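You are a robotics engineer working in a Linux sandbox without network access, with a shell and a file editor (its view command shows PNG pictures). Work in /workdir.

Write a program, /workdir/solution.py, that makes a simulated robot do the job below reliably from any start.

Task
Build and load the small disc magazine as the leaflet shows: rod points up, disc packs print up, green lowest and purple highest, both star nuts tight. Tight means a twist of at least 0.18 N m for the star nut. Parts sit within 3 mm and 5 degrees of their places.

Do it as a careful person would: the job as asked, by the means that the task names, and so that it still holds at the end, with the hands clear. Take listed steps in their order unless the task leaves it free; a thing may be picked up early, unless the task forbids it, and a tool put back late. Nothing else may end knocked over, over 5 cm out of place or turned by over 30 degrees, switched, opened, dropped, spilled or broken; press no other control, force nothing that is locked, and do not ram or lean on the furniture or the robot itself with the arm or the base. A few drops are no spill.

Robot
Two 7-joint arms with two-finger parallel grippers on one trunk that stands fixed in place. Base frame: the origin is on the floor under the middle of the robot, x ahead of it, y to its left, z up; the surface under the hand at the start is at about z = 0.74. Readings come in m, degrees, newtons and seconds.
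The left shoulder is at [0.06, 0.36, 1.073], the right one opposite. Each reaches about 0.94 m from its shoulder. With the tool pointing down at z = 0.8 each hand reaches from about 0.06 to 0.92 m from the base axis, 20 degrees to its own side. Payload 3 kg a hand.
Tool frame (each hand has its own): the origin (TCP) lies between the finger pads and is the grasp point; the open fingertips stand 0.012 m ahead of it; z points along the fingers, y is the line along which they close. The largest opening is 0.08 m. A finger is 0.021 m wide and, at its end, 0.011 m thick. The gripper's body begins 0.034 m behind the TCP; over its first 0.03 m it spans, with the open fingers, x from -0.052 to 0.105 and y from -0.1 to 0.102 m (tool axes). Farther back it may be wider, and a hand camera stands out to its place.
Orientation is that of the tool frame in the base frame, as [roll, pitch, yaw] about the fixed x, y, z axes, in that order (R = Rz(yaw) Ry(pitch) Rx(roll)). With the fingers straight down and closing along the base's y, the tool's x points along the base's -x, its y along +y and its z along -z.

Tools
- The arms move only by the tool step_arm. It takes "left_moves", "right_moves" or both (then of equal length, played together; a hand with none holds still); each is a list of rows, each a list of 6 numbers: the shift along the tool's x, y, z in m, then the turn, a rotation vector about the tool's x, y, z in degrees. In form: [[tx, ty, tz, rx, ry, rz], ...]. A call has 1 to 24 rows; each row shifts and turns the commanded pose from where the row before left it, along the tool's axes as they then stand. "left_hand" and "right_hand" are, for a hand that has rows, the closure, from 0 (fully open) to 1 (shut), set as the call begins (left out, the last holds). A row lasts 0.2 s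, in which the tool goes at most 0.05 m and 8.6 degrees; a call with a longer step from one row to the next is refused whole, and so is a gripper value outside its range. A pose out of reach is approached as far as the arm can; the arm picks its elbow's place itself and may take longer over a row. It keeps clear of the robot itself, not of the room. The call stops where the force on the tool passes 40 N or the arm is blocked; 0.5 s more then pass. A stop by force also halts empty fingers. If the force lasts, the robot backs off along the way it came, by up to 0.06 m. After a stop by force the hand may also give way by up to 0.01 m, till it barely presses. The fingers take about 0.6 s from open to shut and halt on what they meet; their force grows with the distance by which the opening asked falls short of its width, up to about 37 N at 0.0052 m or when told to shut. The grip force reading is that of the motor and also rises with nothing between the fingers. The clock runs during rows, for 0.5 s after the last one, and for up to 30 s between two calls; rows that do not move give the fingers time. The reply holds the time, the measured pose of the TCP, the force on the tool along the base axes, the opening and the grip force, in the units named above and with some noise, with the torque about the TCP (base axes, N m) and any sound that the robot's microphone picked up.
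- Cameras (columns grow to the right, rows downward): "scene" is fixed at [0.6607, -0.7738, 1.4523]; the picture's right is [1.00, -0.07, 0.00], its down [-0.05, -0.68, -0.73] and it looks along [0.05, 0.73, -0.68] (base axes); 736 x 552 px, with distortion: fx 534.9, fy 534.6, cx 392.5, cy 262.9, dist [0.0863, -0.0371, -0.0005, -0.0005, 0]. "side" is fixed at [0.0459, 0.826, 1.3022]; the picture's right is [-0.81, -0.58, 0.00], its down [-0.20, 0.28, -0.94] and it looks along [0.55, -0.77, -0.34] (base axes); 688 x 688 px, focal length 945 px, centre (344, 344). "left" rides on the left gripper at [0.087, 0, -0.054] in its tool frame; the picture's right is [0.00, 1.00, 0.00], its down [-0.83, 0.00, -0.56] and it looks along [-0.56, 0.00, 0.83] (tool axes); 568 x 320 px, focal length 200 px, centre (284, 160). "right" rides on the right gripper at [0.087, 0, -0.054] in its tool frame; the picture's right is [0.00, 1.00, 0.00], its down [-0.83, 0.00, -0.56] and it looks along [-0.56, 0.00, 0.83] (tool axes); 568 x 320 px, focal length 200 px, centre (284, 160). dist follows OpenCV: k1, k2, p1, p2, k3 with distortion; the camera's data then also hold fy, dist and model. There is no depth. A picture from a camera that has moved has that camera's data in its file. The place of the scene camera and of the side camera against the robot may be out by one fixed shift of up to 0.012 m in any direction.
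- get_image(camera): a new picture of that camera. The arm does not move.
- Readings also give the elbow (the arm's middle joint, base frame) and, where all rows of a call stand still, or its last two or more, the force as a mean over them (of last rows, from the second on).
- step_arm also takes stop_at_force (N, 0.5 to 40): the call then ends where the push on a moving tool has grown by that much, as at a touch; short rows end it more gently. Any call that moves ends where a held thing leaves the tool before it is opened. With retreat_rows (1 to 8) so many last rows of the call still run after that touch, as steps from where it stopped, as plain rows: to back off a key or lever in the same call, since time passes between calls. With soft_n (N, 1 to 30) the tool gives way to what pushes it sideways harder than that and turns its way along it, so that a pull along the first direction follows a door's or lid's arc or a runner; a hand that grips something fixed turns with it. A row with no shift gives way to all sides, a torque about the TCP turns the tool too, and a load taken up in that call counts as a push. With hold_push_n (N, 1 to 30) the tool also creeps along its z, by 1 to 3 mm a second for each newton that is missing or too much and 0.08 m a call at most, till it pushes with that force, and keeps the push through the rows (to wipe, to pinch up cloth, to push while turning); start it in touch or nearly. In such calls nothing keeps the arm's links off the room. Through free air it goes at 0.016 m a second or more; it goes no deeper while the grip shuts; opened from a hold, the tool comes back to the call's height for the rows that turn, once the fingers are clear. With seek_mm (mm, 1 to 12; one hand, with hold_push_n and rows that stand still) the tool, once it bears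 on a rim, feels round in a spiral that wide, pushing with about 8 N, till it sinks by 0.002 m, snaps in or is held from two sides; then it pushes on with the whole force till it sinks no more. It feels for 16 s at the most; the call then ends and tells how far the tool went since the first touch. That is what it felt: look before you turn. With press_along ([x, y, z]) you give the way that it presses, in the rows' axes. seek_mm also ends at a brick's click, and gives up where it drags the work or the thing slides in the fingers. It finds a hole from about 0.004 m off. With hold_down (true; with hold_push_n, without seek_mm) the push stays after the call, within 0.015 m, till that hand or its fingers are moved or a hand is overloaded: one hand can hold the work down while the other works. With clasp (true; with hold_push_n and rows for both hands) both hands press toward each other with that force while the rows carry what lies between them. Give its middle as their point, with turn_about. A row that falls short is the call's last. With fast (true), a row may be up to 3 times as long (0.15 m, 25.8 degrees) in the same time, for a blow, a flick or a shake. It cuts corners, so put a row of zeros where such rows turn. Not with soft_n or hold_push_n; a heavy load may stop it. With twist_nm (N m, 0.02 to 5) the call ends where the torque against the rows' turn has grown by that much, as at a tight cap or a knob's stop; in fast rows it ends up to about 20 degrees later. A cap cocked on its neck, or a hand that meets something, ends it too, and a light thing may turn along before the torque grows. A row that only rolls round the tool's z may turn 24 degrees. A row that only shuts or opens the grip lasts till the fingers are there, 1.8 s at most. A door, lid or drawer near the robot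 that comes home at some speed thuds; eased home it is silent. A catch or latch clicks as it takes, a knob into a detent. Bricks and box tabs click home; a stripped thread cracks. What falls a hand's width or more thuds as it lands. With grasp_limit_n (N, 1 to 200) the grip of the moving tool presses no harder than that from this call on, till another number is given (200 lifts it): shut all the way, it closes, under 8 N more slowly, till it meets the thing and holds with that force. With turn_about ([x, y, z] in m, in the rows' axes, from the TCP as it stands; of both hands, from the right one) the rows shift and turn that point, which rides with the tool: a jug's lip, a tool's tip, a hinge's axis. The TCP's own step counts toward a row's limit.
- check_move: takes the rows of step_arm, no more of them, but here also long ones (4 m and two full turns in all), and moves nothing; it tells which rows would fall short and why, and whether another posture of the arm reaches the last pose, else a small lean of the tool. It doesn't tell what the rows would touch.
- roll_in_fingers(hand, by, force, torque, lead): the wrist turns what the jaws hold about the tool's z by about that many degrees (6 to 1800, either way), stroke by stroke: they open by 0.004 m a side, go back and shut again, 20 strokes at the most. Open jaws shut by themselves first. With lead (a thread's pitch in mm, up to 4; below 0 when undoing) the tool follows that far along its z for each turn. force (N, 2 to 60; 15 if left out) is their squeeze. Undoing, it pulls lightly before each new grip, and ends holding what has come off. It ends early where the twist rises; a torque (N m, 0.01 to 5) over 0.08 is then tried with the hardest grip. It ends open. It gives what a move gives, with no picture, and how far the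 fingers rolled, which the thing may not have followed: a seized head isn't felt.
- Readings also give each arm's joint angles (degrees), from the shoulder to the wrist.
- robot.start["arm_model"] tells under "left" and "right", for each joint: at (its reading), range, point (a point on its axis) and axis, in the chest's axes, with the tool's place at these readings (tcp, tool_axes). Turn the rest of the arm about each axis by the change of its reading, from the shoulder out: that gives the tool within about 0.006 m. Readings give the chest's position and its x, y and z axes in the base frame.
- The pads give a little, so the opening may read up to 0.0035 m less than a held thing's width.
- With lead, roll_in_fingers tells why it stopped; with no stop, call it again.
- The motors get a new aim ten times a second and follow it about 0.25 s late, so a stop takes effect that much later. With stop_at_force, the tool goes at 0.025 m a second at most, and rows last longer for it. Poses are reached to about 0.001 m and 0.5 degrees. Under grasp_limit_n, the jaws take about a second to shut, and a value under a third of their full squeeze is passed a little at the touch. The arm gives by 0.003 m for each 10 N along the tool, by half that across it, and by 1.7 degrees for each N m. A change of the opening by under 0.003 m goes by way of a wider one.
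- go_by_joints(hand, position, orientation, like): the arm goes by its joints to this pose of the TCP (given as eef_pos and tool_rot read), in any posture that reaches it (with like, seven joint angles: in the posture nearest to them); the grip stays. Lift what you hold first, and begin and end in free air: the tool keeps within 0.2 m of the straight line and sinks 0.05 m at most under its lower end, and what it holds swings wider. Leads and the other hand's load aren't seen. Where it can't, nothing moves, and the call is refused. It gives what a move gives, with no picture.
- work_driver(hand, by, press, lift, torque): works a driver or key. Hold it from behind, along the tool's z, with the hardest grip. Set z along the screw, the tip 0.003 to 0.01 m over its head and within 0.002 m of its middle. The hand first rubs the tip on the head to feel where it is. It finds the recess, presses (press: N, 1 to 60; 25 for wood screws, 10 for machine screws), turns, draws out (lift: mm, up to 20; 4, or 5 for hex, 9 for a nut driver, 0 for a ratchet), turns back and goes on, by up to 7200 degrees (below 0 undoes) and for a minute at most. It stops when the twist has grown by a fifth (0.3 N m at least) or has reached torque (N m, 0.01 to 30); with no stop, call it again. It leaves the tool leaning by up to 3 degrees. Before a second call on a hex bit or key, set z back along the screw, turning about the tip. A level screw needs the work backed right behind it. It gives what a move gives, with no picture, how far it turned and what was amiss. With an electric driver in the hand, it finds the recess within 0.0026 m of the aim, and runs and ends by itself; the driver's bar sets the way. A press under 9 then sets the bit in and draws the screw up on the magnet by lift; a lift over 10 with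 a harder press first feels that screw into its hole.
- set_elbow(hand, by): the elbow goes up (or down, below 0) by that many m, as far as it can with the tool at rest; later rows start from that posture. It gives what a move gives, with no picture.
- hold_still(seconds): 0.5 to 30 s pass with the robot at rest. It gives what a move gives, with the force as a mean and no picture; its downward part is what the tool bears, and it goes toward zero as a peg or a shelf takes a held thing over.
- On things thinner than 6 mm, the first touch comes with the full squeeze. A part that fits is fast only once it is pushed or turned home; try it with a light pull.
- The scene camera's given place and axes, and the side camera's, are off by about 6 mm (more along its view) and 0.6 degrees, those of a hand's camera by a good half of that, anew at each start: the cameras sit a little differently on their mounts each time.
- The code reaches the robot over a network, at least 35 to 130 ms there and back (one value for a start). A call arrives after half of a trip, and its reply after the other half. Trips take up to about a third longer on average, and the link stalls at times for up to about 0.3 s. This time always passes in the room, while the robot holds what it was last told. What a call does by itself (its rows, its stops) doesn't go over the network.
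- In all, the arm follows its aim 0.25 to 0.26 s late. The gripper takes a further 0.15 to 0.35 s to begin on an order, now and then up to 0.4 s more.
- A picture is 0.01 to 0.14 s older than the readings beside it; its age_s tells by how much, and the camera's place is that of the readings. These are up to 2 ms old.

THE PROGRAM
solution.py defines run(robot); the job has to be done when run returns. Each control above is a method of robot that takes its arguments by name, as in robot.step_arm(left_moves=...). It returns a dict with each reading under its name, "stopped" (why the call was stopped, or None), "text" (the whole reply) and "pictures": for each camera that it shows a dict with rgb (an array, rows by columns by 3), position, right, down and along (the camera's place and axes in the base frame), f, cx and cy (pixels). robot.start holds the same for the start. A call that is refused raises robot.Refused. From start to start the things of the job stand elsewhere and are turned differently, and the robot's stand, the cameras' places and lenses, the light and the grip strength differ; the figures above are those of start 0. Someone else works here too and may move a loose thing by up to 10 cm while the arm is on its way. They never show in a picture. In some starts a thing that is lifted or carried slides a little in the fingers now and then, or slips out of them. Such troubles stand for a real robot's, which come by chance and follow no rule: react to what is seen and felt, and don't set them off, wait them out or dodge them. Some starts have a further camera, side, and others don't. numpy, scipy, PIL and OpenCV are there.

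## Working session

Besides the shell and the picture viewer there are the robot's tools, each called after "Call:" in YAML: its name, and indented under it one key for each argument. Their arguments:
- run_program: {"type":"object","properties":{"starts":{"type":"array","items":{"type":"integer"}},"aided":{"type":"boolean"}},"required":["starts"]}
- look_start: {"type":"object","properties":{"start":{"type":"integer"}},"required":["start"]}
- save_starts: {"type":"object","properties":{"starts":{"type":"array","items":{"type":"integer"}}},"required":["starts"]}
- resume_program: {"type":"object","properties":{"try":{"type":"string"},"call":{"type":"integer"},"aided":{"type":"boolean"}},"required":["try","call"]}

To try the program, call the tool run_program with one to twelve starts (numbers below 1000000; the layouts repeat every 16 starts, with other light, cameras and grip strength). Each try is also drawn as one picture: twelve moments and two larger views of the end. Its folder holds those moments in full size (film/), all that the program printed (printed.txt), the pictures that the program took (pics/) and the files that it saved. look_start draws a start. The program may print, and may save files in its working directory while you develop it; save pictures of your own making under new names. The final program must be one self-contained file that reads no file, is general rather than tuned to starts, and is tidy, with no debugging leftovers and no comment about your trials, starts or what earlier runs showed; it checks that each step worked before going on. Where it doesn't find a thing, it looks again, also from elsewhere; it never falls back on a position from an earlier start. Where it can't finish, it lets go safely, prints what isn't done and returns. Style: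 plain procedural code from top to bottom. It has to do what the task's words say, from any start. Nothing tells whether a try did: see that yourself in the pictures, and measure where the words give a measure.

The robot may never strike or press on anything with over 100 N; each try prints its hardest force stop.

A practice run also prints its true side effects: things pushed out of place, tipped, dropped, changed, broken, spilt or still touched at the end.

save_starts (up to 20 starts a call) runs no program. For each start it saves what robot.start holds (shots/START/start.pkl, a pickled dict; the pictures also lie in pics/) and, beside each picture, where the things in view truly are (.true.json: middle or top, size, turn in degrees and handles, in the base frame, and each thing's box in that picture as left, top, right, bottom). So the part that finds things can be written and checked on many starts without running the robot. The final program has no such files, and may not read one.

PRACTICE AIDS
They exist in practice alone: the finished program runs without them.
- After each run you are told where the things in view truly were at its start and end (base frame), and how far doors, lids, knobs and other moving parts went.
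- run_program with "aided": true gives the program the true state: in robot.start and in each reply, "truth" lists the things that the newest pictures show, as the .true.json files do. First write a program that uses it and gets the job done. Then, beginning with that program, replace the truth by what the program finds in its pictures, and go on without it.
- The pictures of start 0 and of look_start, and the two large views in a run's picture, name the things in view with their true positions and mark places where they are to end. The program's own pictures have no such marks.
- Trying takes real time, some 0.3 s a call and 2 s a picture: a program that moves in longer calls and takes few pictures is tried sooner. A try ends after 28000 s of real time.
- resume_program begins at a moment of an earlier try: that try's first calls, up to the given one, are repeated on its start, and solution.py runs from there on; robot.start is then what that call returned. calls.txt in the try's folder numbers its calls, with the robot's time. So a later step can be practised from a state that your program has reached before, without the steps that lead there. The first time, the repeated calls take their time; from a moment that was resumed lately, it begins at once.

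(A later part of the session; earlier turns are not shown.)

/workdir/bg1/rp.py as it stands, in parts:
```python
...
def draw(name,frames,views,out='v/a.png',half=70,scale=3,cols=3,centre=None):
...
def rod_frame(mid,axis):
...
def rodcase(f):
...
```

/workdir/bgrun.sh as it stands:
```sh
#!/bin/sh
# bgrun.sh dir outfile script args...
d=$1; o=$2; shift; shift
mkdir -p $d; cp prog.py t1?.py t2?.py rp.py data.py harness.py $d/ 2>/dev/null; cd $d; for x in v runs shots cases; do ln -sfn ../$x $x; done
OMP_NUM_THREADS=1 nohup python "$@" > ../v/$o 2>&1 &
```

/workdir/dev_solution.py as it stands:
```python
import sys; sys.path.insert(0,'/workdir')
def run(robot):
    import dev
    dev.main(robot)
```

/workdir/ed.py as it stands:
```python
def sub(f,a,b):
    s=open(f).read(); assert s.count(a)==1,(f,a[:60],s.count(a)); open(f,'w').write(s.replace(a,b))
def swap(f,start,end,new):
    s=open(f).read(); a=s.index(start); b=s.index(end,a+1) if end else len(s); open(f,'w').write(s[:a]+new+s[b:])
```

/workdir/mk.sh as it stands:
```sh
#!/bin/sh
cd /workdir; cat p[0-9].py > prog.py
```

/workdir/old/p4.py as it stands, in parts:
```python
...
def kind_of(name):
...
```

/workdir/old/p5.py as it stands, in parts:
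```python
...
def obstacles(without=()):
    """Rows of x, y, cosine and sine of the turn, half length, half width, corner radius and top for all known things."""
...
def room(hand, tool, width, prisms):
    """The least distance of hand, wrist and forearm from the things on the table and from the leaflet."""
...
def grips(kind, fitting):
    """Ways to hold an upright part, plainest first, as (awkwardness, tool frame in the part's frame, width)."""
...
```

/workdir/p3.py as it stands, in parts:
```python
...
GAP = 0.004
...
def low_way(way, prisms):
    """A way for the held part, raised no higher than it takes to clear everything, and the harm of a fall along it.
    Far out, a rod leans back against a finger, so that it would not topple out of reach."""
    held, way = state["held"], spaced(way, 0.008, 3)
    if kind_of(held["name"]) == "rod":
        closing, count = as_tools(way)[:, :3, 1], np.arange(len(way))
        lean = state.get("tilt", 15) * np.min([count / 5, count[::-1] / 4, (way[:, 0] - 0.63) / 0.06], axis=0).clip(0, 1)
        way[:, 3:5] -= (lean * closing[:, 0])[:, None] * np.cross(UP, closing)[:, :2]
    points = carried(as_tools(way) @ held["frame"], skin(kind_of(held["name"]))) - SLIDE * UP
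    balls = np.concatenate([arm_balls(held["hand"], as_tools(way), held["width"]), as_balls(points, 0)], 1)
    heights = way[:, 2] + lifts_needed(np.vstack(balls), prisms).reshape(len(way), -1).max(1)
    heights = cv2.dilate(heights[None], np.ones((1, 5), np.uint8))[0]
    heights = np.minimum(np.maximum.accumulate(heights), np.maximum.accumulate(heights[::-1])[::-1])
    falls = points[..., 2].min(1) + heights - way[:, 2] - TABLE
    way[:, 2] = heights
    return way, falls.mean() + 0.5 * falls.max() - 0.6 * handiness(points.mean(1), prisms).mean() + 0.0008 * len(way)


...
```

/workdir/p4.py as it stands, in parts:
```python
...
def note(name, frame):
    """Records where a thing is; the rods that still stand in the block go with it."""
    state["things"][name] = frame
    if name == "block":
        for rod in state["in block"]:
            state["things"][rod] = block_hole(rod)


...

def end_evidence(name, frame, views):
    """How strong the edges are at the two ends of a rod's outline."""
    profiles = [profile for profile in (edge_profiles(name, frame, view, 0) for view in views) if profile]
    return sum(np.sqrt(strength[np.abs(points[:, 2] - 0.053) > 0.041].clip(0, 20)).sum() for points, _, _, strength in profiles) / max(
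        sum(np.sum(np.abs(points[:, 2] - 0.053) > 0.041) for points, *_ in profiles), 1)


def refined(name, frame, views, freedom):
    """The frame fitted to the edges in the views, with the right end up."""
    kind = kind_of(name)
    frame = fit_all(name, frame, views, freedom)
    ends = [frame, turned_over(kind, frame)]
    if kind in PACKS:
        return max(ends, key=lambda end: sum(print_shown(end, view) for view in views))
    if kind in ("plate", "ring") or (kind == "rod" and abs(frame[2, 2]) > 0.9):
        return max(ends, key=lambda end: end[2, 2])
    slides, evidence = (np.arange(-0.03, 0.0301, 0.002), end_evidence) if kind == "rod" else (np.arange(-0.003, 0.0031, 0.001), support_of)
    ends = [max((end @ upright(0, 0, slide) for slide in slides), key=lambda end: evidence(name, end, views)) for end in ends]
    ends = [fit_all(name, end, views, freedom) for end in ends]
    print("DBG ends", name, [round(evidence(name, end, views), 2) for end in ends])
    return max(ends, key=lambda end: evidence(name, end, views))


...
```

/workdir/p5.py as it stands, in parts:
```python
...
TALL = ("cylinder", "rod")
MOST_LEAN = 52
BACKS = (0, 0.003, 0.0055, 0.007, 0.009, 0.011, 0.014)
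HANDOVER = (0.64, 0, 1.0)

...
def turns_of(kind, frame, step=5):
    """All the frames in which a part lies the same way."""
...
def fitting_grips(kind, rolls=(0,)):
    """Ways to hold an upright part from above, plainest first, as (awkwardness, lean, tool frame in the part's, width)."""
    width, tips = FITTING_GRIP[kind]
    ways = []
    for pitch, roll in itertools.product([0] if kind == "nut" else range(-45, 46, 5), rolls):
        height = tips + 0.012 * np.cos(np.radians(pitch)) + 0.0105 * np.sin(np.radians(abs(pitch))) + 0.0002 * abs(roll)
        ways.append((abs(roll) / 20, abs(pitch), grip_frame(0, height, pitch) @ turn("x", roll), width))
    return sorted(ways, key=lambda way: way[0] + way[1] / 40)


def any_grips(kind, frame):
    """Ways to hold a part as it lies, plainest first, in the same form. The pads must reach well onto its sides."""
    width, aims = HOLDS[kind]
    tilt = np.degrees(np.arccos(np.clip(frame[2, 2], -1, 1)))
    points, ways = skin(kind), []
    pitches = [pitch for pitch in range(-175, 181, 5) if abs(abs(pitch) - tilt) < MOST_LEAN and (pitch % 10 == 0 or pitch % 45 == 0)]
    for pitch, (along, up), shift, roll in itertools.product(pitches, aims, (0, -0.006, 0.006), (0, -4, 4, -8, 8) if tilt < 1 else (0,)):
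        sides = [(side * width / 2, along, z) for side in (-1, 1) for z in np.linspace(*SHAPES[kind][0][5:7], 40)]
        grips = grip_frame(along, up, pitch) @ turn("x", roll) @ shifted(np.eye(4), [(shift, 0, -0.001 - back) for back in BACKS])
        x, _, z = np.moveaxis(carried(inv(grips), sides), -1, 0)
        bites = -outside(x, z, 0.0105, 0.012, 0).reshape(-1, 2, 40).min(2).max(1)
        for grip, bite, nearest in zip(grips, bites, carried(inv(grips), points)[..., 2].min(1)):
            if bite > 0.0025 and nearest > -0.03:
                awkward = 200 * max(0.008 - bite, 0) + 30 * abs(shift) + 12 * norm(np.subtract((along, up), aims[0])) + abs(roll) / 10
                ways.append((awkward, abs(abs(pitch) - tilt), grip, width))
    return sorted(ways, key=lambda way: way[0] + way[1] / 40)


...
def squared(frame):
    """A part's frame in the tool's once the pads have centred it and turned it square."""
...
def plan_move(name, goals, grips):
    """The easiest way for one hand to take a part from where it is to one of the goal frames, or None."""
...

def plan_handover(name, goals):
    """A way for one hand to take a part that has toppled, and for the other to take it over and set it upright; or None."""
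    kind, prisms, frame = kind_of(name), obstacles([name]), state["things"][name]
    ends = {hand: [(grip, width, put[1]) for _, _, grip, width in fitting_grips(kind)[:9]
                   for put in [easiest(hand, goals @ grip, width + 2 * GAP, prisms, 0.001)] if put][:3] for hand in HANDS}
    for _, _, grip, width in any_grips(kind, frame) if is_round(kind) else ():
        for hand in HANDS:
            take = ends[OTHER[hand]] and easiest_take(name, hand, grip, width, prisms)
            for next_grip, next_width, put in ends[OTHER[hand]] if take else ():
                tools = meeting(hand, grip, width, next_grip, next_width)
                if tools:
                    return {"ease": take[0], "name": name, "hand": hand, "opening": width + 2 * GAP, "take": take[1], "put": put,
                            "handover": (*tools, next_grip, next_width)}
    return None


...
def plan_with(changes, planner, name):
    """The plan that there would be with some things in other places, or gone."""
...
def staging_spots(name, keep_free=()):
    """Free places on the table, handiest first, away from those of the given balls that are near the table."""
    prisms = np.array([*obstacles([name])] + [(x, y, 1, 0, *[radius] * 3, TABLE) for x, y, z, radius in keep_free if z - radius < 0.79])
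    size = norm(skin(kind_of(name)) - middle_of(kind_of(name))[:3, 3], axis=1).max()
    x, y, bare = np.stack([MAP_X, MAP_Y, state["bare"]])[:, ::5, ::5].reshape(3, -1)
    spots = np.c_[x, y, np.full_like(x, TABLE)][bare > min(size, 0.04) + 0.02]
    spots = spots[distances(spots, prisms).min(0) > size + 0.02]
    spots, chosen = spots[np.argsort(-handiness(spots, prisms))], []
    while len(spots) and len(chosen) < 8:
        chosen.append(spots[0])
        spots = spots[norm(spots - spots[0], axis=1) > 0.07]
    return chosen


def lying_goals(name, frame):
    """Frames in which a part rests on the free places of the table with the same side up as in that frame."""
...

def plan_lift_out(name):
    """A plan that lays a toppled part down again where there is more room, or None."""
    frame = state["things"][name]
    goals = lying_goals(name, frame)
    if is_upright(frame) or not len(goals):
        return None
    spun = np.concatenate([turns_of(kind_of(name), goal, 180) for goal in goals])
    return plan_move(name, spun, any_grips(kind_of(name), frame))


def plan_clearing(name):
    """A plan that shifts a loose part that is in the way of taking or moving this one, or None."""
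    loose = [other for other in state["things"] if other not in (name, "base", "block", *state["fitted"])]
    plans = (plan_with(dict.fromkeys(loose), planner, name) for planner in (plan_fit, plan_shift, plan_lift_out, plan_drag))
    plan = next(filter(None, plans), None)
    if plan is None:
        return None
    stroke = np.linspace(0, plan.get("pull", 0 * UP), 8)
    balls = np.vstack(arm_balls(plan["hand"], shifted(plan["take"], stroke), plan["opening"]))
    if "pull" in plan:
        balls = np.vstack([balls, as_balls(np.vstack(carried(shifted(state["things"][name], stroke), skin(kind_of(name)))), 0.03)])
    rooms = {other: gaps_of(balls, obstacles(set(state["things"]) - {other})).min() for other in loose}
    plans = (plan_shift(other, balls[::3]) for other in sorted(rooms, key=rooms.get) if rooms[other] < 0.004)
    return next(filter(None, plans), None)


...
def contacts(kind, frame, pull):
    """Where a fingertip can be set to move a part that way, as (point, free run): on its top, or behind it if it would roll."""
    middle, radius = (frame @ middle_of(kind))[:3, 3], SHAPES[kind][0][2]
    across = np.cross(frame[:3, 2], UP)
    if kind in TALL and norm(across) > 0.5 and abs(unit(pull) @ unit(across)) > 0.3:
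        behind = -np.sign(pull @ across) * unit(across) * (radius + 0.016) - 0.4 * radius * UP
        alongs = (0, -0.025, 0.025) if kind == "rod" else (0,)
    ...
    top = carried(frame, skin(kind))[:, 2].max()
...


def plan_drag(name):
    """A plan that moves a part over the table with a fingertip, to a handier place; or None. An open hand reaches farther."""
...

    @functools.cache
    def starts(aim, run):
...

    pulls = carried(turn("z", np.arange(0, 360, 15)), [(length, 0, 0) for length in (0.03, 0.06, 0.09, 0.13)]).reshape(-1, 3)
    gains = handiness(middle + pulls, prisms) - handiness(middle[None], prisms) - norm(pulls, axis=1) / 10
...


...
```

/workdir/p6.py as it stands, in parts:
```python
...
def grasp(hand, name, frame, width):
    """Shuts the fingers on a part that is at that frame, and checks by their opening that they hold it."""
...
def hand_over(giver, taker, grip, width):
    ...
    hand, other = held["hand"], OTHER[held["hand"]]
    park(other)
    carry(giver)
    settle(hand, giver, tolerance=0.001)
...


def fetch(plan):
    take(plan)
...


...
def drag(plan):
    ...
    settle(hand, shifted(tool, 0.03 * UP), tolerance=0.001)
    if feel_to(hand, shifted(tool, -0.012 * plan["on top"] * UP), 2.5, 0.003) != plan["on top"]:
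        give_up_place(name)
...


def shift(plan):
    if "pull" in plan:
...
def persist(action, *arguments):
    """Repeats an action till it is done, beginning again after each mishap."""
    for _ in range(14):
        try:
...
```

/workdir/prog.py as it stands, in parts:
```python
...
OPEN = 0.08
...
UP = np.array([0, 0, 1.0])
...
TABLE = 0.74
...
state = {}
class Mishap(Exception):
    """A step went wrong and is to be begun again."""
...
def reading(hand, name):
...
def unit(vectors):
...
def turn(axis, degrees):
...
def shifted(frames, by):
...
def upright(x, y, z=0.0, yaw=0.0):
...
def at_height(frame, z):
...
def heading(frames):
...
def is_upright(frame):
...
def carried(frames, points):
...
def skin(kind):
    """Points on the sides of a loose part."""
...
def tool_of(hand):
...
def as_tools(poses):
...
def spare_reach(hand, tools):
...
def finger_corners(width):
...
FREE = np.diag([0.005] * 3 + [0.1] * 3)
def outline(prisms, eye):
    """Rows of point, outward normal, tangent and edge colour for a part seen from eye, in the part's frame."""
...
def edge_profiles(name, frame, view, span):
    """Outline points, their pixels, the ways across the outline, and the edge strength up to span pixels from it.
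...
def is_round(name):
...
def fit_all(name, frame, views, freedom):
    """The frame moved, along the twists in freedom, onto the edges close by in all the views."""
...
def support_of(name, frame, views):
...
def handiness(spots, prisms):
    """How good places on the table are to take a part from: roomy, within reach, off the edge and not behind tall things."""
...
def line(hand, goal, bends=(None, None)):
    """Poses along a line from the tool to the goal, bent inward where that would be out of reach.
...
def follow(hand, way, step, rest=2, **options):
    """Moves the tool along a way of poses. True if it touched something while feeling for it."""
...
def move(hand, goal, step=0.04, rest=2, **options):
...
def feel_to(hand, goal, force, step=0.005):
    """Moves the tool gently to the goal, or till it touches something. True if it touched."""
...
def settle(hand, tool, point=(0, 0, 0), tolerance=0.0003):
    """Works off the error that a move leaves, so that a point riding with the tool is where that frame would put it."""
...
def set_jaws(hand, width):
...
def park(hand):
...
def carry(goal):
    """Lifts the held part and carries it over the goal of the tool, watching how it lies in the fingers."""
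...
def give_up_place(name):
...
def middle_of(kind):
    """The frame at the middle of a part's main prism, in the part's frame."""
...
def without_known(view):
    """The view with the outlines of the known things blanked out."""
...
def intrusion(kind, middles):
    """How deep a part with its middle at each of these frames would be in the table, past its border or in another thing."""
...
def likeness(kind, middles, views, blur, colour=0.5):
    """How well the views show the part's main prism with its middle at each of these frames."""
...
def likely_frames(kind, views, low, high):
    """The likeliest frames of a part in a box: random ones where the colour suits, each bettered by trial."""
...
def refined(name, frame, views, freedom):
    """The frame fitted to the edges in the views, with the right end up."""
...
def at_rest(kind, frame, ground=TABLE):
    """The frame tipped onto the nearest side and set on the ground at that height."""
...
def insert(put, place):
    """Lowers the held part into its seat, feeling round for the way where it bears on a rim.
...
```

```bash
cd /workdir; sed -i 's/v runs shots cases/v runs shots cases rods/' bgrun.sh; ./bgrun.sh bg1 o1.txt t20.py 0 2; ./bgrun.sh bg o2.txt t20.py 1 2; cat t10.py; cat > /tmp/e.py <<'E'
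import sys; sys.path.insert(0,'/workdir')
from ed import *
# --- no lean in the carry
sub('p3.py','''    """A way for the held part, raised no higher than it takes to clear everything, and the harm of a fall along it.
    Far out, a rod leans back against a finger, so that it would not topple out of reach."""''','''    """A way for the held part, raised no higher than it takes to clear everything, and the harm of a fall along it."""''')
swap('p3.py','''    if kind_of(held["name"]) == "rod":
        closing''','''    points = carried(as_tools(way) @ held''','')
# --- grips for lying parts
sub('p4.py','''    """Records where a thing is; the rods that still stand in the block go with it."""
    state["things"][name] = frame
''','''    """Records where a thing is, a round one with its x level. The rods that still stand in the block go with it."""
    state["things"][name] = frame @ turn("z", np.degrees(np.arctan2(-frame[2, 0], frame[2, 1])) * (is_round(name) and abs(frame[2, 2]) < 0.99))
''')
sub('p5.py','''BACKS = (0, 0.003, 0.0055, 0.007, 0.009, 0.011, 0.014)
''','''BACKS = np.arange(0, 0.0151, 0.001)
''')
swap('p5.py','''        for grip, bite, nearest in zip(grips''','''    return sorted(ways, key=lambda way: way[0] + way[1] / 40)


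def easiest(''','''        tips = carried(turns_of(kind, frame, 180)[:, None] @ grips, np.vstack(finger_corners(width + 2 * GAP)))[..., 2].min(2).max(0)
        usable = np.flatnonzero((bites > 0.0025) & (carried(inv(grips), points)[..., 2].min(1) > -0.03) & (tips > TABLE + 0.0007))
        for index in usable[::2]:
            awkward = 200 * max(0.008 - bites[index], 0) + 30 * abs(shift) + 12 * norm(np.subtract((along, up), aims[0])) + abs(roll) / 10
            ways.append((awkward, abs(abs(pitch) - tilt), grips[index], width))
''')
E
python /tmp/e.py; ./mk.sh; sleep 1; cat v/o1.txt
```

```text
import prog
from prog import *
from data import *
import types,time,sys,pickle,os
np.set_printoptions(suppress=True,linewidth=200,precision=3)
NAME={'cylinder':'lift cylinder','plate':'lift plate','green':'fine disc pack','red':'medium disc pack','purple':'coarse disc pack','ring':'ring plate','nut':'star nut','block':'rod block'}
BY=[-.03,.17,.07,-.03,.07,.07,-.03,-.13,-.03,-.13,.02,.02,-.03,-.03,.02,.07]
def world(s):
    f=f'v/world{s}.pkl'
    if not os.path.exists(f):
        st=harness.load(f'runs/0{12 if s<8 else 13}_start{s}')[0][2]; st=dict(st); st.pop('pictures')
        state.update(robot=types.SimpleNamespace(start=st),reading=st,mounts={})
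        views=[]
        for c,rd,p,t in survey(s):
            if c in HANDS: state['reading']=rd; views.append(as_view(c,p))
        map_table(views)
        pickle.dump((st,truths(s),state['bare'],state['far edge']),open(f,'wb'))
    st,T,bare,edge=pickle.load(open(f,'rb'))
    B=upright(.73,BY[s],TABLE)
    state.clear(); state.update({"robot":types.SimpleNamespace(start=st),"reading":st,"mounts":{},"bases":{'left':B,'right':B},"fitted":{},"missing":{},"held":None,"in block":set(BLOCK_HOLES),"shifted":set(),"failed":[],"things":{'base':B},"bare":bare,"far edge":edge,"inside":cv2.distanceTransform(np.uint8((MAP_X>.53)&(MAP_X<edge)),cv2.DIST_L2,5)*CELL})
    n=0
    for t in T:
        k=[k for k,m in NAME.items() if m==t['name']]
        if not k:continue
        k=k[0];F=upright(*t['centre'][:2],TABLE,t['yaw']+(90 if k=='ring' else 0))
        if k=='nut':n+=1;k='nut %d'%n
        note(k,F)
def show(p):
    if p is None:return None
    h=p['hand'];a=as_poses(h,p['take']);b=as_poses(OTHER[h] if 'handover' in p else h,p['put'])
    return '%s:%s e%.1f l%d y%d>l%d y%d%s'%(p['name'],h[0],p['ease'],norm(a[3:5]).round(),a[5],norm(b[3:5]).round(),b[5],' HO' if 'handover' in p else '')
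out=[]
def teleport(plan):
    name=plan['name'];F=state['things'][name]
    if 'handover' in plan: G=plan['put']@inv(plan['handover'][2])
    else: G=plan['put']@squared(inv(plan['take'])@F)
    state['in block'].discard(name);return G
def m_shift(plan):
    if 'pull' in plan:
        note(plan['name'],shifted(state['things'][plan['name']],0.75*plan['pull']));out.append(('DRAG' if plan['on top'] else 'SWEEP')+' %s %s %s %s'%(plan['name'],plan['opening'],plan['pull'].round(2),as_poses(plan['hand'],plan['take'])[3:].round()));return
    G=at_rest(kind_of(plan['name']),teleport(plan));note(plan['name'],G);state['shifted'].add(plan['name']);out.append('SHIFT '+show(plan)+' to %s'%G[:2,3].round(2))
def m_install(plan):
    name=plan['name'];kind=kind_of(name);place,seat=next(iter(seats(kind).items()));teleport(plan)
    note(name,seat);state['fitted'][name]=kind,place
    if plan['ease']<1.5 or 'handover' in plan:out.append(show(plan))
prog.shift=m_shift;prog.install=m_install;prog.recover=lambda:None
if __name__=='__main__':
  for s in map(int,sys.argv[1:]) if sys.argv[1:] else range(16):
    world(s);t0=time.time();out.clear()
    try:
        for step in range(12):persist(do_step,step)
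    except Stuck as e:out.append('STUCK %s'%e)
    print(s,round(time.time()-t0),'; '.join(out),flush=True)
```

```bash
cd /workdir; cat > /tmp/e.py <<'E'
import sys; sys.path.insert(0,'/workdir')
from ed import *
sub('p5.py','''def plan_handover(name, goals):''','''def meeting_place(tools, openings):
    """The two hands' tool frames, shifted together to the lowest place where they have room to meet and to part."""
    prisms, spots = obstacles(), np.array([(x, y, 0) for x in (0.7, 0.66, 0.62) for y in np.linspace(-0.24, 0.24, 9)])
    for height, spot in itertools.product((0.83, 0.86, 0.9, 0.95), spots[np.argsort(-handiness(spots, prisms) - 0.3 * spots[:, 0])]):
        there = {hand: shifted(tool, spot + height * UP - HANDOVER) for hand, tool in tools.items()}
        if all(spare_reach(hand, tool) > 0.02 and room(hand, tool @ upright(0, 0, -back), openings[hand], prisms) > 0.018
               for hand, tool in there.items() for back in (0, 0.06, 0.12)):
            return there
    return tools


def plan_handover(name, goals):''')
swap('p6.py','''    park(other)
    carry(giver)''','''def fetch(plan):''','''    tools = meeting_place({hand: giver, other: taker}, {hand: held["opening"], other: width + 2 * GAP})
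    print("DBG meet", tools[hand][:3, 3].round(2))
    park(other)
    carry(tools[hand])
    settle(hand, at_height(tools[hand], tool_of(hand)[2, 3]), tolerance=0.001)
    part = tool_of(hand) @ held["frame"]
    tool = min(part @ turn("z", np.array([-90, 90])) @ grip, key=lambda tool: norm(tool - tools[other]))
    move(other, at_height(tool @ upright(0, 0, -0.12), 1.02), rest=0, **{other + "_hand": 1 - (width + 2 * GAP) / OPEN})
    move(other, tool @ upright(0, 0, -0.12), 0.025)
    try:
        move(other, tool @ upright(0, 0, -0.04), 0.015)
        settle(other, tool @ upright(0, 0, -0.04), tolerance=0.0008)
        if feel_to(other, tool, 5):
            raise Mishap("The hands did not meet as planned.")
        settle(other, tool, tolerance=0.0005)
        grasp(other, held["name"], part, width)
        set_jaws(hand, held["opening"])
        other = hand
    finally:
        move(other, tool_of(other) @ upright(0, 0, -0.12), 0.01)
    park(hand)


''')
swap('p5.py','''    if kind in TALL and norm(across) > 0.5 and''','''def plan_drag(name):''','''    rolls = kind in TALL and norm(across) > 0.5
    aims = [middle + along * frame[:3, 2] for along in ((0, -0.03, 0.03) if rolls and kind == "rod" else (0,))]
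    if rolls and abs(unit(pull) @ unit(across)) > 0.1:
        behind = -np.sign(pull @ across) * unit(across) * (radius + 0.016) - 0.4 * radius * UP
        return [(aim + behind, 0.01) for aim in aims if abs(unit(pull) @ unit(across)) > 0.8]
    top = carried(frame, skin(kind))[:, 2].max()
    aims = carried(frame, [(0, -0.037, 0), (0, 0.037, 0)]) if kind == "ring" else aims
    return [(np.r_[aim[:2], top if is_upright(frame) else min(top, aim[2] + radius)], 0) for aim in aims]


''')
sub('p5.py','''turn("z", np.arange(0, 360, 15)), [(length''','''turn("z", heading(frame) + np.arange(0, 360, 15)), [(length''')
swap('p6.py','''    if feel_to(hand, shifted(tool, -0.012 * plan''','''def shift(plan):''','''    if feel_to(hand, shifted(tool, -0.005 * plan["on top"] * UP), 2.5, 0.003) != plan["on top"]:
        give_up_place(name)
    state["missing"][name] = shifted(state["things"].pop(name), plan["pull"])
    if plan["on top"]:
        feel_to(hand, shifted(tool_of(hand), -0.0015 * UP), 8)
    print("DBG pressing", reading(hand, "contact_force"), (tool_of(hand) - tool)[:3, 3].round(4))
    follow(hand, line(hand, shifted(tool_of(hand), plan["pull"])), 0.003, stop_at_force=8)
    print("DBG dragged", reading(hand, "contact_force"), (tool_of(hand) - tool)[:3, 3].round(4), state["reading"]["stopped"])


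''')
E
python /tmp/e.py; ./mk.sh; sleep 240; cat v/o1.txt v/o2.txt | wc -l; grep -h "hands did not" -B6 runs/026_start136/dbg.txt | cut -c1-170
```

```text
20
[531] DBG plan rod 2 right 0.95 [ 0.748 -0.144  0.756 17.281 -6.809 65.878] [  0.748  -0.055   0.842  -5.      0.    -90.001] True t 1506.6
[533] DBG measure rod 2 [-0.9  0.4] 0.81
[536] DBG measure rod 2 [0.9 4.5] 0.84
[539] DBG grip rod 2 right 0.0086 [49.4  0.  -2.7] [-2.1, 2.6, 1.1]
[543] DBG slide rod 2 -1 1.4 1.4
[545] DBG slide rod 2 17 3.07 1.9
[550] The hands did not meet as planned.
```

```bash
cd /workdir; sleep 570; cat v/o1.txt v/o2.txt | wc -l
```

```text
51
```

```bash
cd /workdir; sleep 575; cat v/o1.txt v/o2.txt | wc -l
```

```text
88
```

```bash
cd /workdir; cat > x.py <<'E'
import re,numpy as np
rows=open('v/o1.txt').read().split('\n')+open('v/o2.txt').read().split('\n')
good=[];fp=[]
for l in sorted(rows):
    m=re.match(r'(\S+) sup (\S+) off (\S+) true (.*) at .* end (\S+)',l)
    if not m: continue
    s=float(m.group(2))
    if m.group(4)=='None': 
        fp.append(s)
        if s>.45: print('FP',l)
        continue
    d,t,e,dz=[float(x) for x in m.group(4).split()[1::2]]
    if e<2.5 and s>.7 and (float(m.group(5))>.08 or t==0): good.append((s,e,dz))
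    else: print(l)
print(len(good),np.percentile(good,[0,10,50,90,100],axis=0).round(2).T.tolist(),len(fp),np.sort(fp)[-8:])
E
python x.py
```

```text
FP 026_129_171 sup 0.52 off 0.029 true None at [ 0.985 -0.002  0.776] [ 0.13 -0.99 -0.  ] end 0.25 41s
FP 026_129_321 sup 0.59 off 0.019 true None at [0.982 0.017 0.778] [-0.13  0.99 -0.  ] end 0.02 35s
026_129_358 sup 0.22 off 0.033 true d 0.103 tilt 72 err 129.5 dz 11.2 at [0.703 0.152 0.772] [ 0.02 -1.    0.  ] end 0.13 63s
026_129_414 sup 0.33 off 0.102 true d 0.074 tilt 72 err 31.0 dz 11.2 at [0.765 0.297 0.772] [0.33 0.94 0.  ] end 0.06 49s
026_129_471 sup 0.74 off 0.103 true d 0.103 tilt 72 err 0.3 dz 0.0 at [0.755 0.27  0.761] [-0.27 -0.91  0.31] end 0.04 65s
FP 026_131_467 sup 0.48 off 0.013 true None at [ 0.973 -0.138  0.778] [-0.   -1.   -0.01] end 0.04 44s
FP 026_133_217 sup 0.60 off 0.014 true None at [0.984 0.018 0.777] [-0.16  0.99  0.  ] end 0.06 35s
026_133_294 sup 0.92 off 0.049 true d 0.023 tilt 99 err 63.9 dz 2.1 at [0.678 0.063 0.754] [-0.23 -0.97 -0.  ] end 0.28 32s
026_133_318 sup 0.93 off 0.064 true d 0.000 tilt 99 err 63.9 dz 2.1 at [0.678 0.063 0.754] [-0.22 -0.97  0.  ] end 0.22 33s
FP 026_133_339 sup 0.56 off 0.023 true None at [ 0.986 -0.005  0.777] [ 0.18 -0.98 -0.03] end 0.01 54s
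026_133_376 sup 0.91 off 0.079 true d 0.051 tilt 89 err 63.1 dz -2.7 at [0.677 0.127 0.751] [-0.69 -0.7  -0.16] end 0.32 34s
58 [[0.84, 0.89, 0.98, 1.03, 1.04], [0.1, 0.2, 0.7, 1.1, 1.3], [-1.0, -0.0, -0.0, 0.1, 0.3]] 34 [0.34 0.36 0.37 0.48 0.52 0.56 0.59 0.6 ]
```

```bash
cd /workdir; cat > x.py <<'E'
from rp import *
import time
c,V=rodcase('026_129_414'); V=[without_known(v) for v in V]; place=c['place']
T=rod_frame((0.755,0.27,0.761),(-0.27,-0.91,0.31)); T=fit_all('rod 1',T,V,FREE); M=T@middle_of('rod')
print(c['name'],'true sup',support_of('rod 1',T,V),'intr',intrusion('rod',M[None]),[likeness('rod',M[None],V,b) for b in (3,1.5,.7)],[k for k in state['things']])
t0=time.time();R=likely_frames('rod',V,(*place[:2]-.11,TABLE),(*place[:2]+.11,TABLE+.14));print(time.time()-t0)
for F in R:
    m=F@middle_of('rod'); t0=time.time(); G=refined('rod 1',F,V,FREE); g=G@middle_of('rod'); print(m[:3,3],m[:3,2],likeness('rod',m[None],V,.7),g[:3,3],support_of('rod 1',G,V),intrusion('rod',g[None]),time.time()-t0)
draw('rod 1',[T,R[0]],V,half=60,scale=2.5)
E
python x.py
```

```text
rod 4 true sup 0.7721138556611615 intr [0.] [array([0.7219]), array([0.602]), array([0.5631])] ['base', 'block', 'ring', 'green', 'red', 'purple', 'nut 1', 'nut 2', 'cylinder', 'plate', 'junk 1']
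31.657801151275635
DBG ends rod 1 [np.float64(1.87), np.float64(1.81)]
[0.7528 0.2631 0.7643] [ 0.2735  0.9047 -0.3266] [0.6129] [0.7591 0.2846 0.7564] 0.7902521156934942 [0.0107] 8.15491771697998
DBG ends rod 1 [np.float64(1.71), np.float64(1.63)]
[0.7556 0.2716 0.7601] [ 0.2535  0.934  -0.2518] [0.6106] [0.759  0.2842 0.7566] 0.7527206667337887 [0.0103] 7.401980876922607
```

View /workdir/v/a.png

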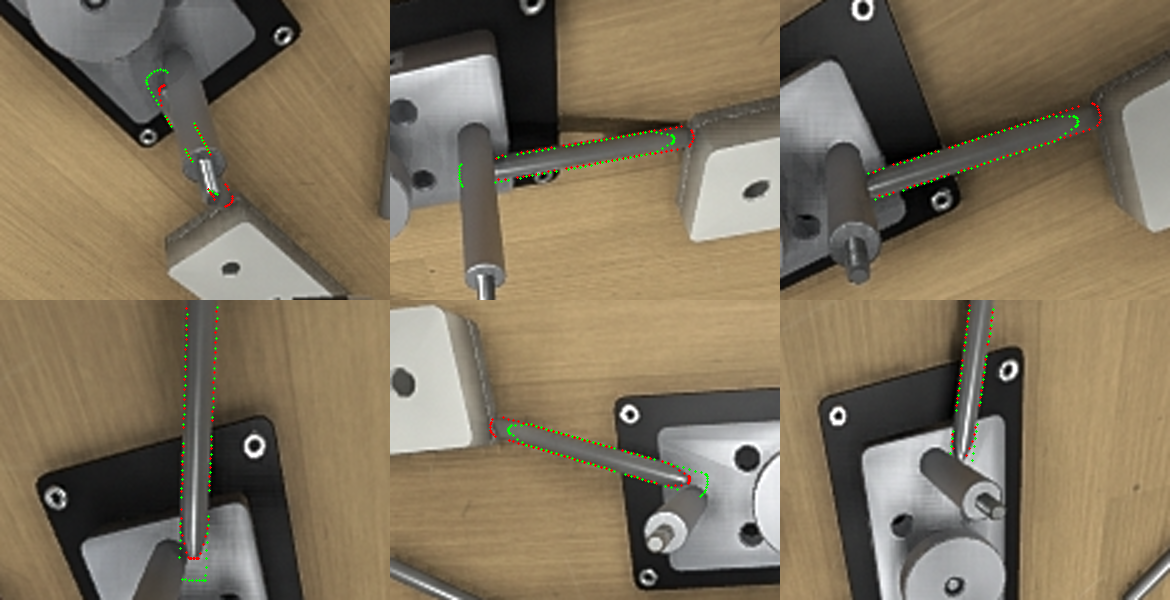

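```bash
cd /workdir; cat > /tmp/e.py <<'E'
import sys; sys.path.insert(0,'/workdir')
from ed import *
swap('p4.py','def end_evidence(name, frame, views):','def refined(','''def end_evidence(name, frame, views):
    """How strong the edges are at the two ends of a rod's outline."""
    profiles = filter(None, (edge_profiles(name, frame, view, 0) for view in views))
    strengths = np.concatenate([[0]] + [strength[np.abs(points[:, 2] - 0.053) > 0.041, 0] for points, _, _, strength in profiles])
    return np.sqrt(strengths.clip(0, 20)).mean()


''')
swap('p4.py','''    ends = [max((end @ upright(0, 0, slide)''','''    print("DBG ends"''','''    for index, end in enumerate(ends):
        slid = end @ shifted(np.eye(4), np.outer(slides, UP))
        scores = [evidence(name, frame, views) for frame in slid] - 200 * intrusion(kind, slid @ middle_of(kind))
        ends[index] = fit_all(name, slid[scores.argmax()], views, freedom)
''')
sub('p6.py','for _ in range(14):','for _ in range(20):')
E
python /tmp/e.py; ./mk.sh; sed -i 's/^files=.*/files=sorted(glob.glob("rods\/*.pkl"))[int(sys.argv[1])::int(sys.argv[2])] if sys.argv[1].isdigit() and len(sys.argv[1])<3 else ["rods\/%s.pkl"%a for a in sys.argv[1:]]/' t20.py; timeout 560 python t20.py 026_129_414 026_129_358 026_129_299 026_129_370 026_129_471 026_129_382
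```

```text
026_129_414 sup 0.77 off 0.074 true d 0.074 tilt 72 err 0.5 dz 0.4 at [0.755 0.27  0.761] [-0.27 -0.91  0.32] end 0.09 59s
026_129_358 sup 0.76 off 0.103 true d 0.103 tilt 72 err 0.3 dz -0.3 at [0.755 0.27  0.761] [-0.27 -0.91  0.31] end 0.11 98s
026_129_299 sup 0.84 off 0.049 true d 0.049 tilt 72 err 0.5 dz 0.3 at [0.755 0.27  0.761] [-0.27 -0.91  0.31] end 0.31 63s
026_129_370 sup 0.84 off 0.004 true d 0.004 tilt 72 err 0.2 dz 0.0 at [0.755 0.27  0.761] [-0.27 -0.91  0.32] end 0.17 49s
026_129_471 sup 0.74 off 0.103 true d 0.103 tilt 72 err 0.3 dz 0.0 at [0.755 0.27  0.761] [-0.27 -0.91  0.31] end 0.07 101s
026_129_382 sup 0.24 off 0.224 true None at [0.748 0.195 0.801] [0. 0. 1.] end 1.10 109s
```

```bash
cd /workdir; sleep 420; cat > x.py <<'E'
import re,numpy as np
rows=open('v/o1.txt').read().split('\n')+open('v/o2.txt').read().split('\n')
good=[];fp=[]
for l in sorted(rows):
    m=re.match(r'(\S+) sup (\S+) off (\S+) true (.*) at .* end (\S+)',l)
    if not m or m.group(1)<'026_133_377': continue
    s=float(m.group(2))
    if m.group(4)=='None': 
        fp.append(s)
        if s>.45: print('FP',l)
        continue
    d,t,e,dz=[float(x) for x in m.group(4).split()[1::2]]
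    if e<2.5 and s>.7 and (float(m.group(5))>.08 or t==0): good.append((s,e,dz))
    else: print(l)
print(len(good),np.percentile(good,[0,10,50,90,100],axis=0).round(2).T.tolist(),len(fp),np.sort(fp)[-8:])
E
python x.py; tail -qn1 v/o1.txt v/o2.txt | cut -c1-20; pgrep -f t20.py
```

```text
026_133_494 sup 0.97 off 0.055 true d 0.001 tilt 90 err 56.0 dz 9.1 at [0.678 0.063 0.754] [-0.22 -0.98  0.  ] end 0.27 27s
026_135_262 sup 0.97 off 0.064 true d 0.063 tilt 90 err 0.9 dz -0.0 at [ 0.828 -0.177  0.745] [-0.5   0.86  0.  ] end 0.03 36s
026_136_126 sup 0.44 off 0.122 true d 0.122 tilt 90 err 1.7 dz -1.5 at [0.86  0.048 0.744] [-0.75  0.66  0.03] end 0.26 66s
026_137_547 sup 0.96 off 0.001 true d 0.001 tilt 90 err 0.9 dz -0.0 at [ 0.57  -0.056  0.745] [ 0.79 -0.62  0.  ] end 0.08 88s
43 [[0.78, 0.88, 0.97, 1.03, 1.04], [0.2, 0.42, 1.0, 1.38, 2.0], [-1.5, -1.0, 0.0, -0.0, 0.2]] 10 [0.15 0.16 0.17 0.3  0.36 0.38 0.39 0.44]
026_137_535 sup 0.98
026_138_223 sup 0.10
2515
2524
```

```bash
cd /workdir; pkill -f t20.py; ./bgrun.sh bg1 o1.txt t17.py 0 40; ./bgrun.sh bg o2.txt t17.py 40 80; sleep 560; cat v/o1.txt v/o2.txt | cut -c1-230
```

```text
0 3 on4 [0.1  0.08] [1.  0.3] 10 SHIFT rod 4:l e1.0 l12 y-164>l10 y-45 to [0.8  0.32]; rod 4:l e1.5 l10 y-45>l0 y135 HO
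1 1 on27 [0.09 0.26] [ 1.  -0.2] 10 SHIFT rod 2:l e0.9 l14 y-9>l10 y-30 to [0.57 0.52]; rod 2:l e1.6 l0 y-30>l20 y25 HO
2 3 on27 [0.1  0.18] [ 0.4 -0.9] 10 SHIFT rod 2:l e1.0 l10 y-66>l0 y-66 to [0.59 0.29]; rod 2:l e1.6 l0 y-66>l0 y135 HO
3 3 flat [0.07 0.08] [ 0.3 -0.9] 1 rod 4:l e0.7 l20 y-71>l0 y135 HO
4 2 on27 [-0.    0.12] [0.5 0.9] 3 rod 1:l e0.1 l25 y65>l0 y45 HO
5 2 flat [0.05 0.13] [-0.8  0.5] 4 SHIFT rod 2:l e1.4 l10 y-32>l10 y-92 to [ 0.61 -0.22]; rod 2:r e1.6 l0 y87>l0 y-135 HO
6 1 on27 [0.1  0.16] [-0.7  0.7] 16 rod 2:l e-0.6 l40 y-47>l50 y-130
7 3 on11 [-0.03  0.07] [-0.9 -0.3] 36 rod 3:l e0.8 l36 y-160>l50 y-15
8 2 flat [0.04 0.14] [-0.8 -0.5] 1 rod 3:l e1.5 l0 y-147>l0 y44 HO
9 1 on7 [0.01 0.08] [-1.   0.1] 15 DRAG rod 3 0.08 [-0.13  0.01  0.  ] [-28. -28. 135.]; rod 3:l e1.5 l0 y-185>l0 y59 HO
10 3 on27 [0.04 0.24] [0. 1.] 1 rod 1:l e0.1 l15 y89>l0 y135 HO
11 0 on27 [0.04 0.12] [-0.8 -0.6] 151 DRAG rod 2 0 [-0.1  -0.08  0.  ] [ -28.  -42. -195.]; rod 2:l e1.3 l50 y-143>l40 y-60
12 2 on27 [0.01 0.13] [ 0.9 -0.4] 61 DRAG rod 2 0.08 [-0.12  0.06  0.  ] [ 14. -42.  75.]; rod 2:l e1.6 l0 y-26>l0 y45 HO
13 3 on17 [0.05 0.02] [ 0.4 -0.9] 78 STUCK There is no way to take the rod.
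14 0 on27 [0.08 0.15] [ 0.8 -0.6] 3 rod 1:l e0.2 l36 y-44>l0 y90 HO
15 3 on15 [-0.    0.11] [-0.2 -0.9] 2 rod 4:l e1.5 l6 y-101>l0 y135 HO
16 2 flat [0.05 0.16] [-0.3 -0.9] 3 SHIFT rod 3:l e2.1 l0 y-109>l0 y-49 to [0.66 0.36]; rod 3:l e1.6 l0 y-49>l0 y44 HO
17 2 on23 [0.01 0.18] [-0.9  0.2] 1 rod 4:l e0.5 l10 y-189>l20 y54 HO
18 3 on17 [0.02 0.1 ] [-0.1 -0.9] 1 rod 2:l e1.5 l8 y-94>l0 y135 HO
19 2 on27 [0.04 0.05] [ 0.2 -1. ] 2 rod 3:l e0.4 l22 y-80>l0 y44 HO
20 3 on24 [0.02 0.22] [ 0.9 -0.1] 1 rod 2:l e0.2 l24 y4>l0 y135 HO
21 1 on17 [0.05 0.06] [-0.2 -0.9] 5 rod 3:l e-0.3 l38 y75>l0 y74 HO
22 3 on27 [0.08 0.14] [0.8 0.5] 1 rod 4:l e0.2 l20 y31>l0 y135 HO
23 0 on20 [0.04 0.11] [0.7 0.7] 29 SHIFT rod 2:r e1.7 l11 y44>l10 y86 to [0.63 0.05]; rod 2:r e1.6 l0 y86>l10 y-35 HO
24 1 flat [0.03 0.12] [-0.9 -0.5] 1 rod 2:l e1.2 l0 y-153>l0 y70 HO
25 2 on27 [0.01 0.18] [0.4 0.9] 28 SWEEP rod 2 0.08 [-0.14  0.02  0.  ] [  0.  -0. -75.]; rod 2:l e1.3 l0 y67>l0 y44 HO
26 3 flat [0.06 0.12] [ 1.  -0.2] 6 DRAG rod 1 0.08 [-0.06  0.01  0.  ] [  -7.    7. -150.]; rod 1:l e1.1 l10 y-13>l0 y135 HO
27 0 on26 [0.05 0.09] [-0.7  0.5] 63 SHIFT rod 4:l e3.2 l0 y-60>l0 y-50 to [0.71 0.38]; SHIFT nut 2:l e-0.8 l31 y-206>l30 y-70 to [0.62 0.2 ]; rod 2:l e1.1 l46 y-14>l20 y-100
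40 2 on20 [-0.02  0.07] [-0.9  0.1] 25 SHIFT rod 3:l e1.1 l11 y-8>l10 y-48 to [0.72 0.22]; rod 3:l e1.5 l10 y-48>l0 y44 HO
41 2 on24 [-0.04  0.19] [-0.9 -0.1] 2 rod 2:l e0.6 l10 y-172>l0 y44 HO
42 0 flat [0.   0.15] [-0.7  0.7] 6 SHIFT rod 3:l e1.1 l10 y-46>l10 y-46 to [0.65 0.35]; rod 3:l e1.5 l10 y-46>l0 y90 HO
43 2 on7 [-0.05  0.07] [-0.1  1. ] 22 SHIFT rod 4:l e1.0 l22 y-86>l20 y-45 to [0.77 0.31]; rod 4:l e1.5 l10 y-45>l0 y44 HO
44 2 on16 [-0.08  0.16] [-0.8  0.5] 0 rod 2:l e0.3 l25 y-208>l0 y45 HO
45 3 on7 [0.05 0.07] [ 0.1 -1. ] 1 rod 1:l e0.8 l10 y-85>l0 y135 HO
46 2 on7 [0.04 0.06] [ 0.2 -1. ] 15 DRAG rod 3 0.08 [-0.01  0.09  0.  ] [ -14.    7. -120.]; rod 3:l e0.5 l20 y-80>l0 y44 HO
47 0 flat [0.03 0.13] [-1.   0.2] 10 DRAG rod 2 0.08 [-0.13  0.03  0.  ] [ 7. -7. 30.]; rod 2:l e1.3 l0 y-192>l10 y-15 HO
48 0 flat [-0.01  0.11] [-1.  -0.1] 35 DRAG rod 1 0 [-0.13 -0.01  0.  ] [-21.  -0. -90.]; rod 1:l e1.5 l0 y-175>l0 y90 HO
49 0 on27 [0.02 0.05] [-0.9 -0.4] 81 SHIFT rod 3:l e1.1 l11 y25>l10 y-35 to [0.66 0.48]; SHIFT rod 3:l e2.4 l0 y-35>l0 y-35 to [0.66 0.4 ]; SHIFT rod 3:l e2.4 l0 y-35>l0 y-35 to [0.66 0.4 ]; SHIFT rod 3:l e2.4 l0 y-35>l0 y-35 to [
50 3 flat [0.   0.13] [1.  0.2] 4 SHIFT rod 2:l e1.1 l10 y13>l10 y-66 to [0.59 0.29]; rod 2:l e1.6 l0 y-66>l0 y135 HO
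51 1 flat [0.09 0.01] [ 0.3 -1. ] 51 SHIFT ring:r e2.5 l25 y-2>l25 y90 to [0.62 0.14]; DRAG rod 1 0.08 [ 0.03 -0.13  0.  ] [  0.  -7. 165.]; DRAG rod 1 0 [ 0.02 -0.09  0.  ] [  0. -21.   0.]; SWEEP rod 1 0.08 [-0.07  0.    0.  ] [
52 3 on27 [-0.02  0.06] [-1.  -0.1] 57 rod 2:l e1.3 l40 y-172>l50 y-15
53 3 on4 [0.03 0.12] [-0.5  0.9] 15 SHIFT rod 1:l e2.1 l5 y-60>l0 y-40 to [0.78 0.3 ]; rod 1:l e1.5 l10 y-40>l0 y135 HO
54 1 on5 [0.06 0.03] [ 0.4 -0.9] 72 DRAG rod 2 0.08 [ 0.01 -0.03  0.  ] [35. -0.  0.]; DRAG rod 2 0.08 [ 0.01 -0.03  0.  ] [35. -0.  0.]; DRAG rod 2 0.08 [ 0.06 -0.12  0.  ] [  7. -21.  15.]; rod 2:r e0.1 l11 y-64>l5 y-90 HO
55 3 on24 [0.04 0.01] [0.2 0.9] 60 STUCK There is no way to take the rod.
56 1 on20 [0.04 0.05] [-0.2 -0.9] 5 rod 2:l e0.1 l17 y-102>l0 y70 HO
57 0 on27 [-0.01  0.07] [-0.4 -0.9] 3 rod 4:l e0.3 l20 y65>l0 y90 HO
58 2 on27 [0.06 0.14] [-0.3  0.9] 19 SWEEP rod 4 0.08 [-0.14  0.02  0.  ] [  0.  -0. -75.]; rod 4:r e0.8 l20 y109>l0 y-135 HO
59 3 on27 [0.09 0.2 ] [1. 0.] 21 SHIFT rod 3:l e0.9 l10 y2>l10 y-37 to [0.75 0.42]; rod 3:l e1.6 l0 y-37>l0 y135 HO
60 0 on25 [0.04 0.06] [ 0.9 -0. ] 3 rod 1:l e0.0 l10 y0>l5 y95 HO
```

```bash
cd /workdir; pkill -f t17.py; cat > /tmp/e.py <<'E'
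import sys; sys.path.insert(0,'/workdir')
from ed import *
sub('p5.py','''    prisms = np.array([*obstacles([name])] + [(x, y, 1, 0, *[radius] * 3, TABLE) for x, y, z, radius in keep_free if z - radius < 0.79])
''','''    top = TABLE + skin(kind_of(name))[:, 2].max() + 0.01
    prisms = np.array([*obstacles([name])] + [(x, y, 1, 0, *[radius] * 3, TABLE) for x, y, z, radius in keep_free if z - radius < top])
''')
sub('p5.py','away from those of the given balls that are near the table."""','where the part would be clear of the given balls."""')
E
python /tmp/e.py; ./mk.sh; timeout 500 python t17.py x 49 51 2>&1 | cut -c1-700; python - <<'E'
import json
m={"default":{}}
for s in range(140,146): m[str(s)]={"exp":"exp5","chance":1,"kinds":["rod"],"tilt":0}
for s in range(146,152): m[str(s)]={"chance":0.35,"kinds":["cylinder","plate","green","red","purple","ring","nut"]}
json.dump(m,open('modes.json','w'))
E
cp dev_solution.py solution.py; rm -rf runs/025*/log*.pkl; df -h . | tail -1
```

```text
49 0 on27 [0.02 0.05] [-0.9 -0.4] 83 SHIFT rod 3:l e1.1 l11 y25>l10 y-35 to [0.66 0.48]; SHIFT rod 3:l e2.4 l0 y-35>l0 y-35 to [0.66 0.4 ]; SHIFT rod 3:l e2.4 l0 y-35>l0 y-35 to [0.66 0.4 ]; SHIFT rod 3:l e2.4 l0 y-35>l0 y-35 to [0.66 0.4 ]; SHIFT rod 3:l e2.4 l0 y-35>l0 y-35 to [0.66 0.4 ]; SHIFT rod 3:l e2.4 l0 y-35>l0 y-35 to [0.66 0.4 ]; SHIFT rod 3:l e2.4 l0 y-35>l0 y-35 to [0.66 0.4 ]; SHIFT rod 3:l e2.4 l0 y-35>l0 y-35 to [0.66 0.4 ]; SHIFT rod 3:l e2.4 l0 y-35>l0 y-35 to [0.66 0.4 ]; SHIFT rod 3:l e2.4 l0 y-35>l0 y-35 to [0.66 0.4 ]; SHIFT rod 3:l e2.4 l0 y-35>l0 y-35 to [0.66 0.4 ]; SHIFT rod 3:l e2.4 l0 y-35>l0 y-35 to [0.66 0.4 ]; SHIFT rod 3:l e2.4 l0 y-35>l0 y-35 to [0.66 0.4 ];
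51 1 flat [0.09 0.01] [ 0.3 -1. ] 51 SHIFT ring:r e2.5 l25 y-2>l25 y90 to [0.62 0.14]; DRAG rod 1 0.08 [ 0.03 -0.13  0.  ] [  0.  -7. 165.]; DRAG rod 1 0 [ 0.02 -0.09  0.  ] [  0. -21.   0.]; SWEEP rod 1 0.08 [-0.07  0.    0.  ] [ -7. -21. -15.]; rod 1:r e1.3 l0 y-75>l5 y-90 HO
/dev/vda        252G  5.7G   76G   7% /
```

```bash
cd /workdir; cat > /tmp/e.py <<'E'
import sys; sys.path.insert(0,'/workdir')
from ed import *
swap('p5.py','def plan_lift_out(name):','def plan_clearing(name):','''def plan_lift_out(name):
    """A plan that lays a toppled part down again where it can be taken to be set upright, or None."""
    kind, frame = kind_of(name), state["things"][name]
    goals = [] if is_upright(frame) else lying_goals(name, frame)
    while len(goals):
        plan = plan_move(name, np.concatenate([turns_of(kind, goal, 180) for goal in goals]), any_grips(kind, frame))
        laid = plan and at_rest(kind, plan["put"] @ squared(inv(plan["take"]) @ frame))
        if plan is None or plan_with({name: laid}, plan_fit, name) or plan_with({name: laid}, plan_shift, name):
            return plan
        apart = norm(((goals - laid) @ middle_of(kind))[:, :3, 3], axis=1)
        goals = goals[(apart > apart.min() + 0.01) | (goals[:, :3, 2] @ laid[:3, 2] < 0.5)]
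    return None


''')
E
python /tmp/e.py; ./mk.sh; timeout 500 python t17.py x 49 1 2>&1 | cut -c1-700
```

```text
49 0 on27 [0.02 0.05] [-0.9 -0.4] 32 SHIFT rod 3:l e1.1 l11 y25>l10 y-95 to [ 0.58 -0.11]; rod 3:r e1.6 l0 y84>l0 y-60 HO
1 1 on27 [0.09 0.26] [ 1.  -0.2] 17 SHIFT rod 2:l e0.9 l14 y-9>l10 y-30 to [0.57 0.52]; rod 2:l e1.6 l0 y-30>l20 y25 HO
```

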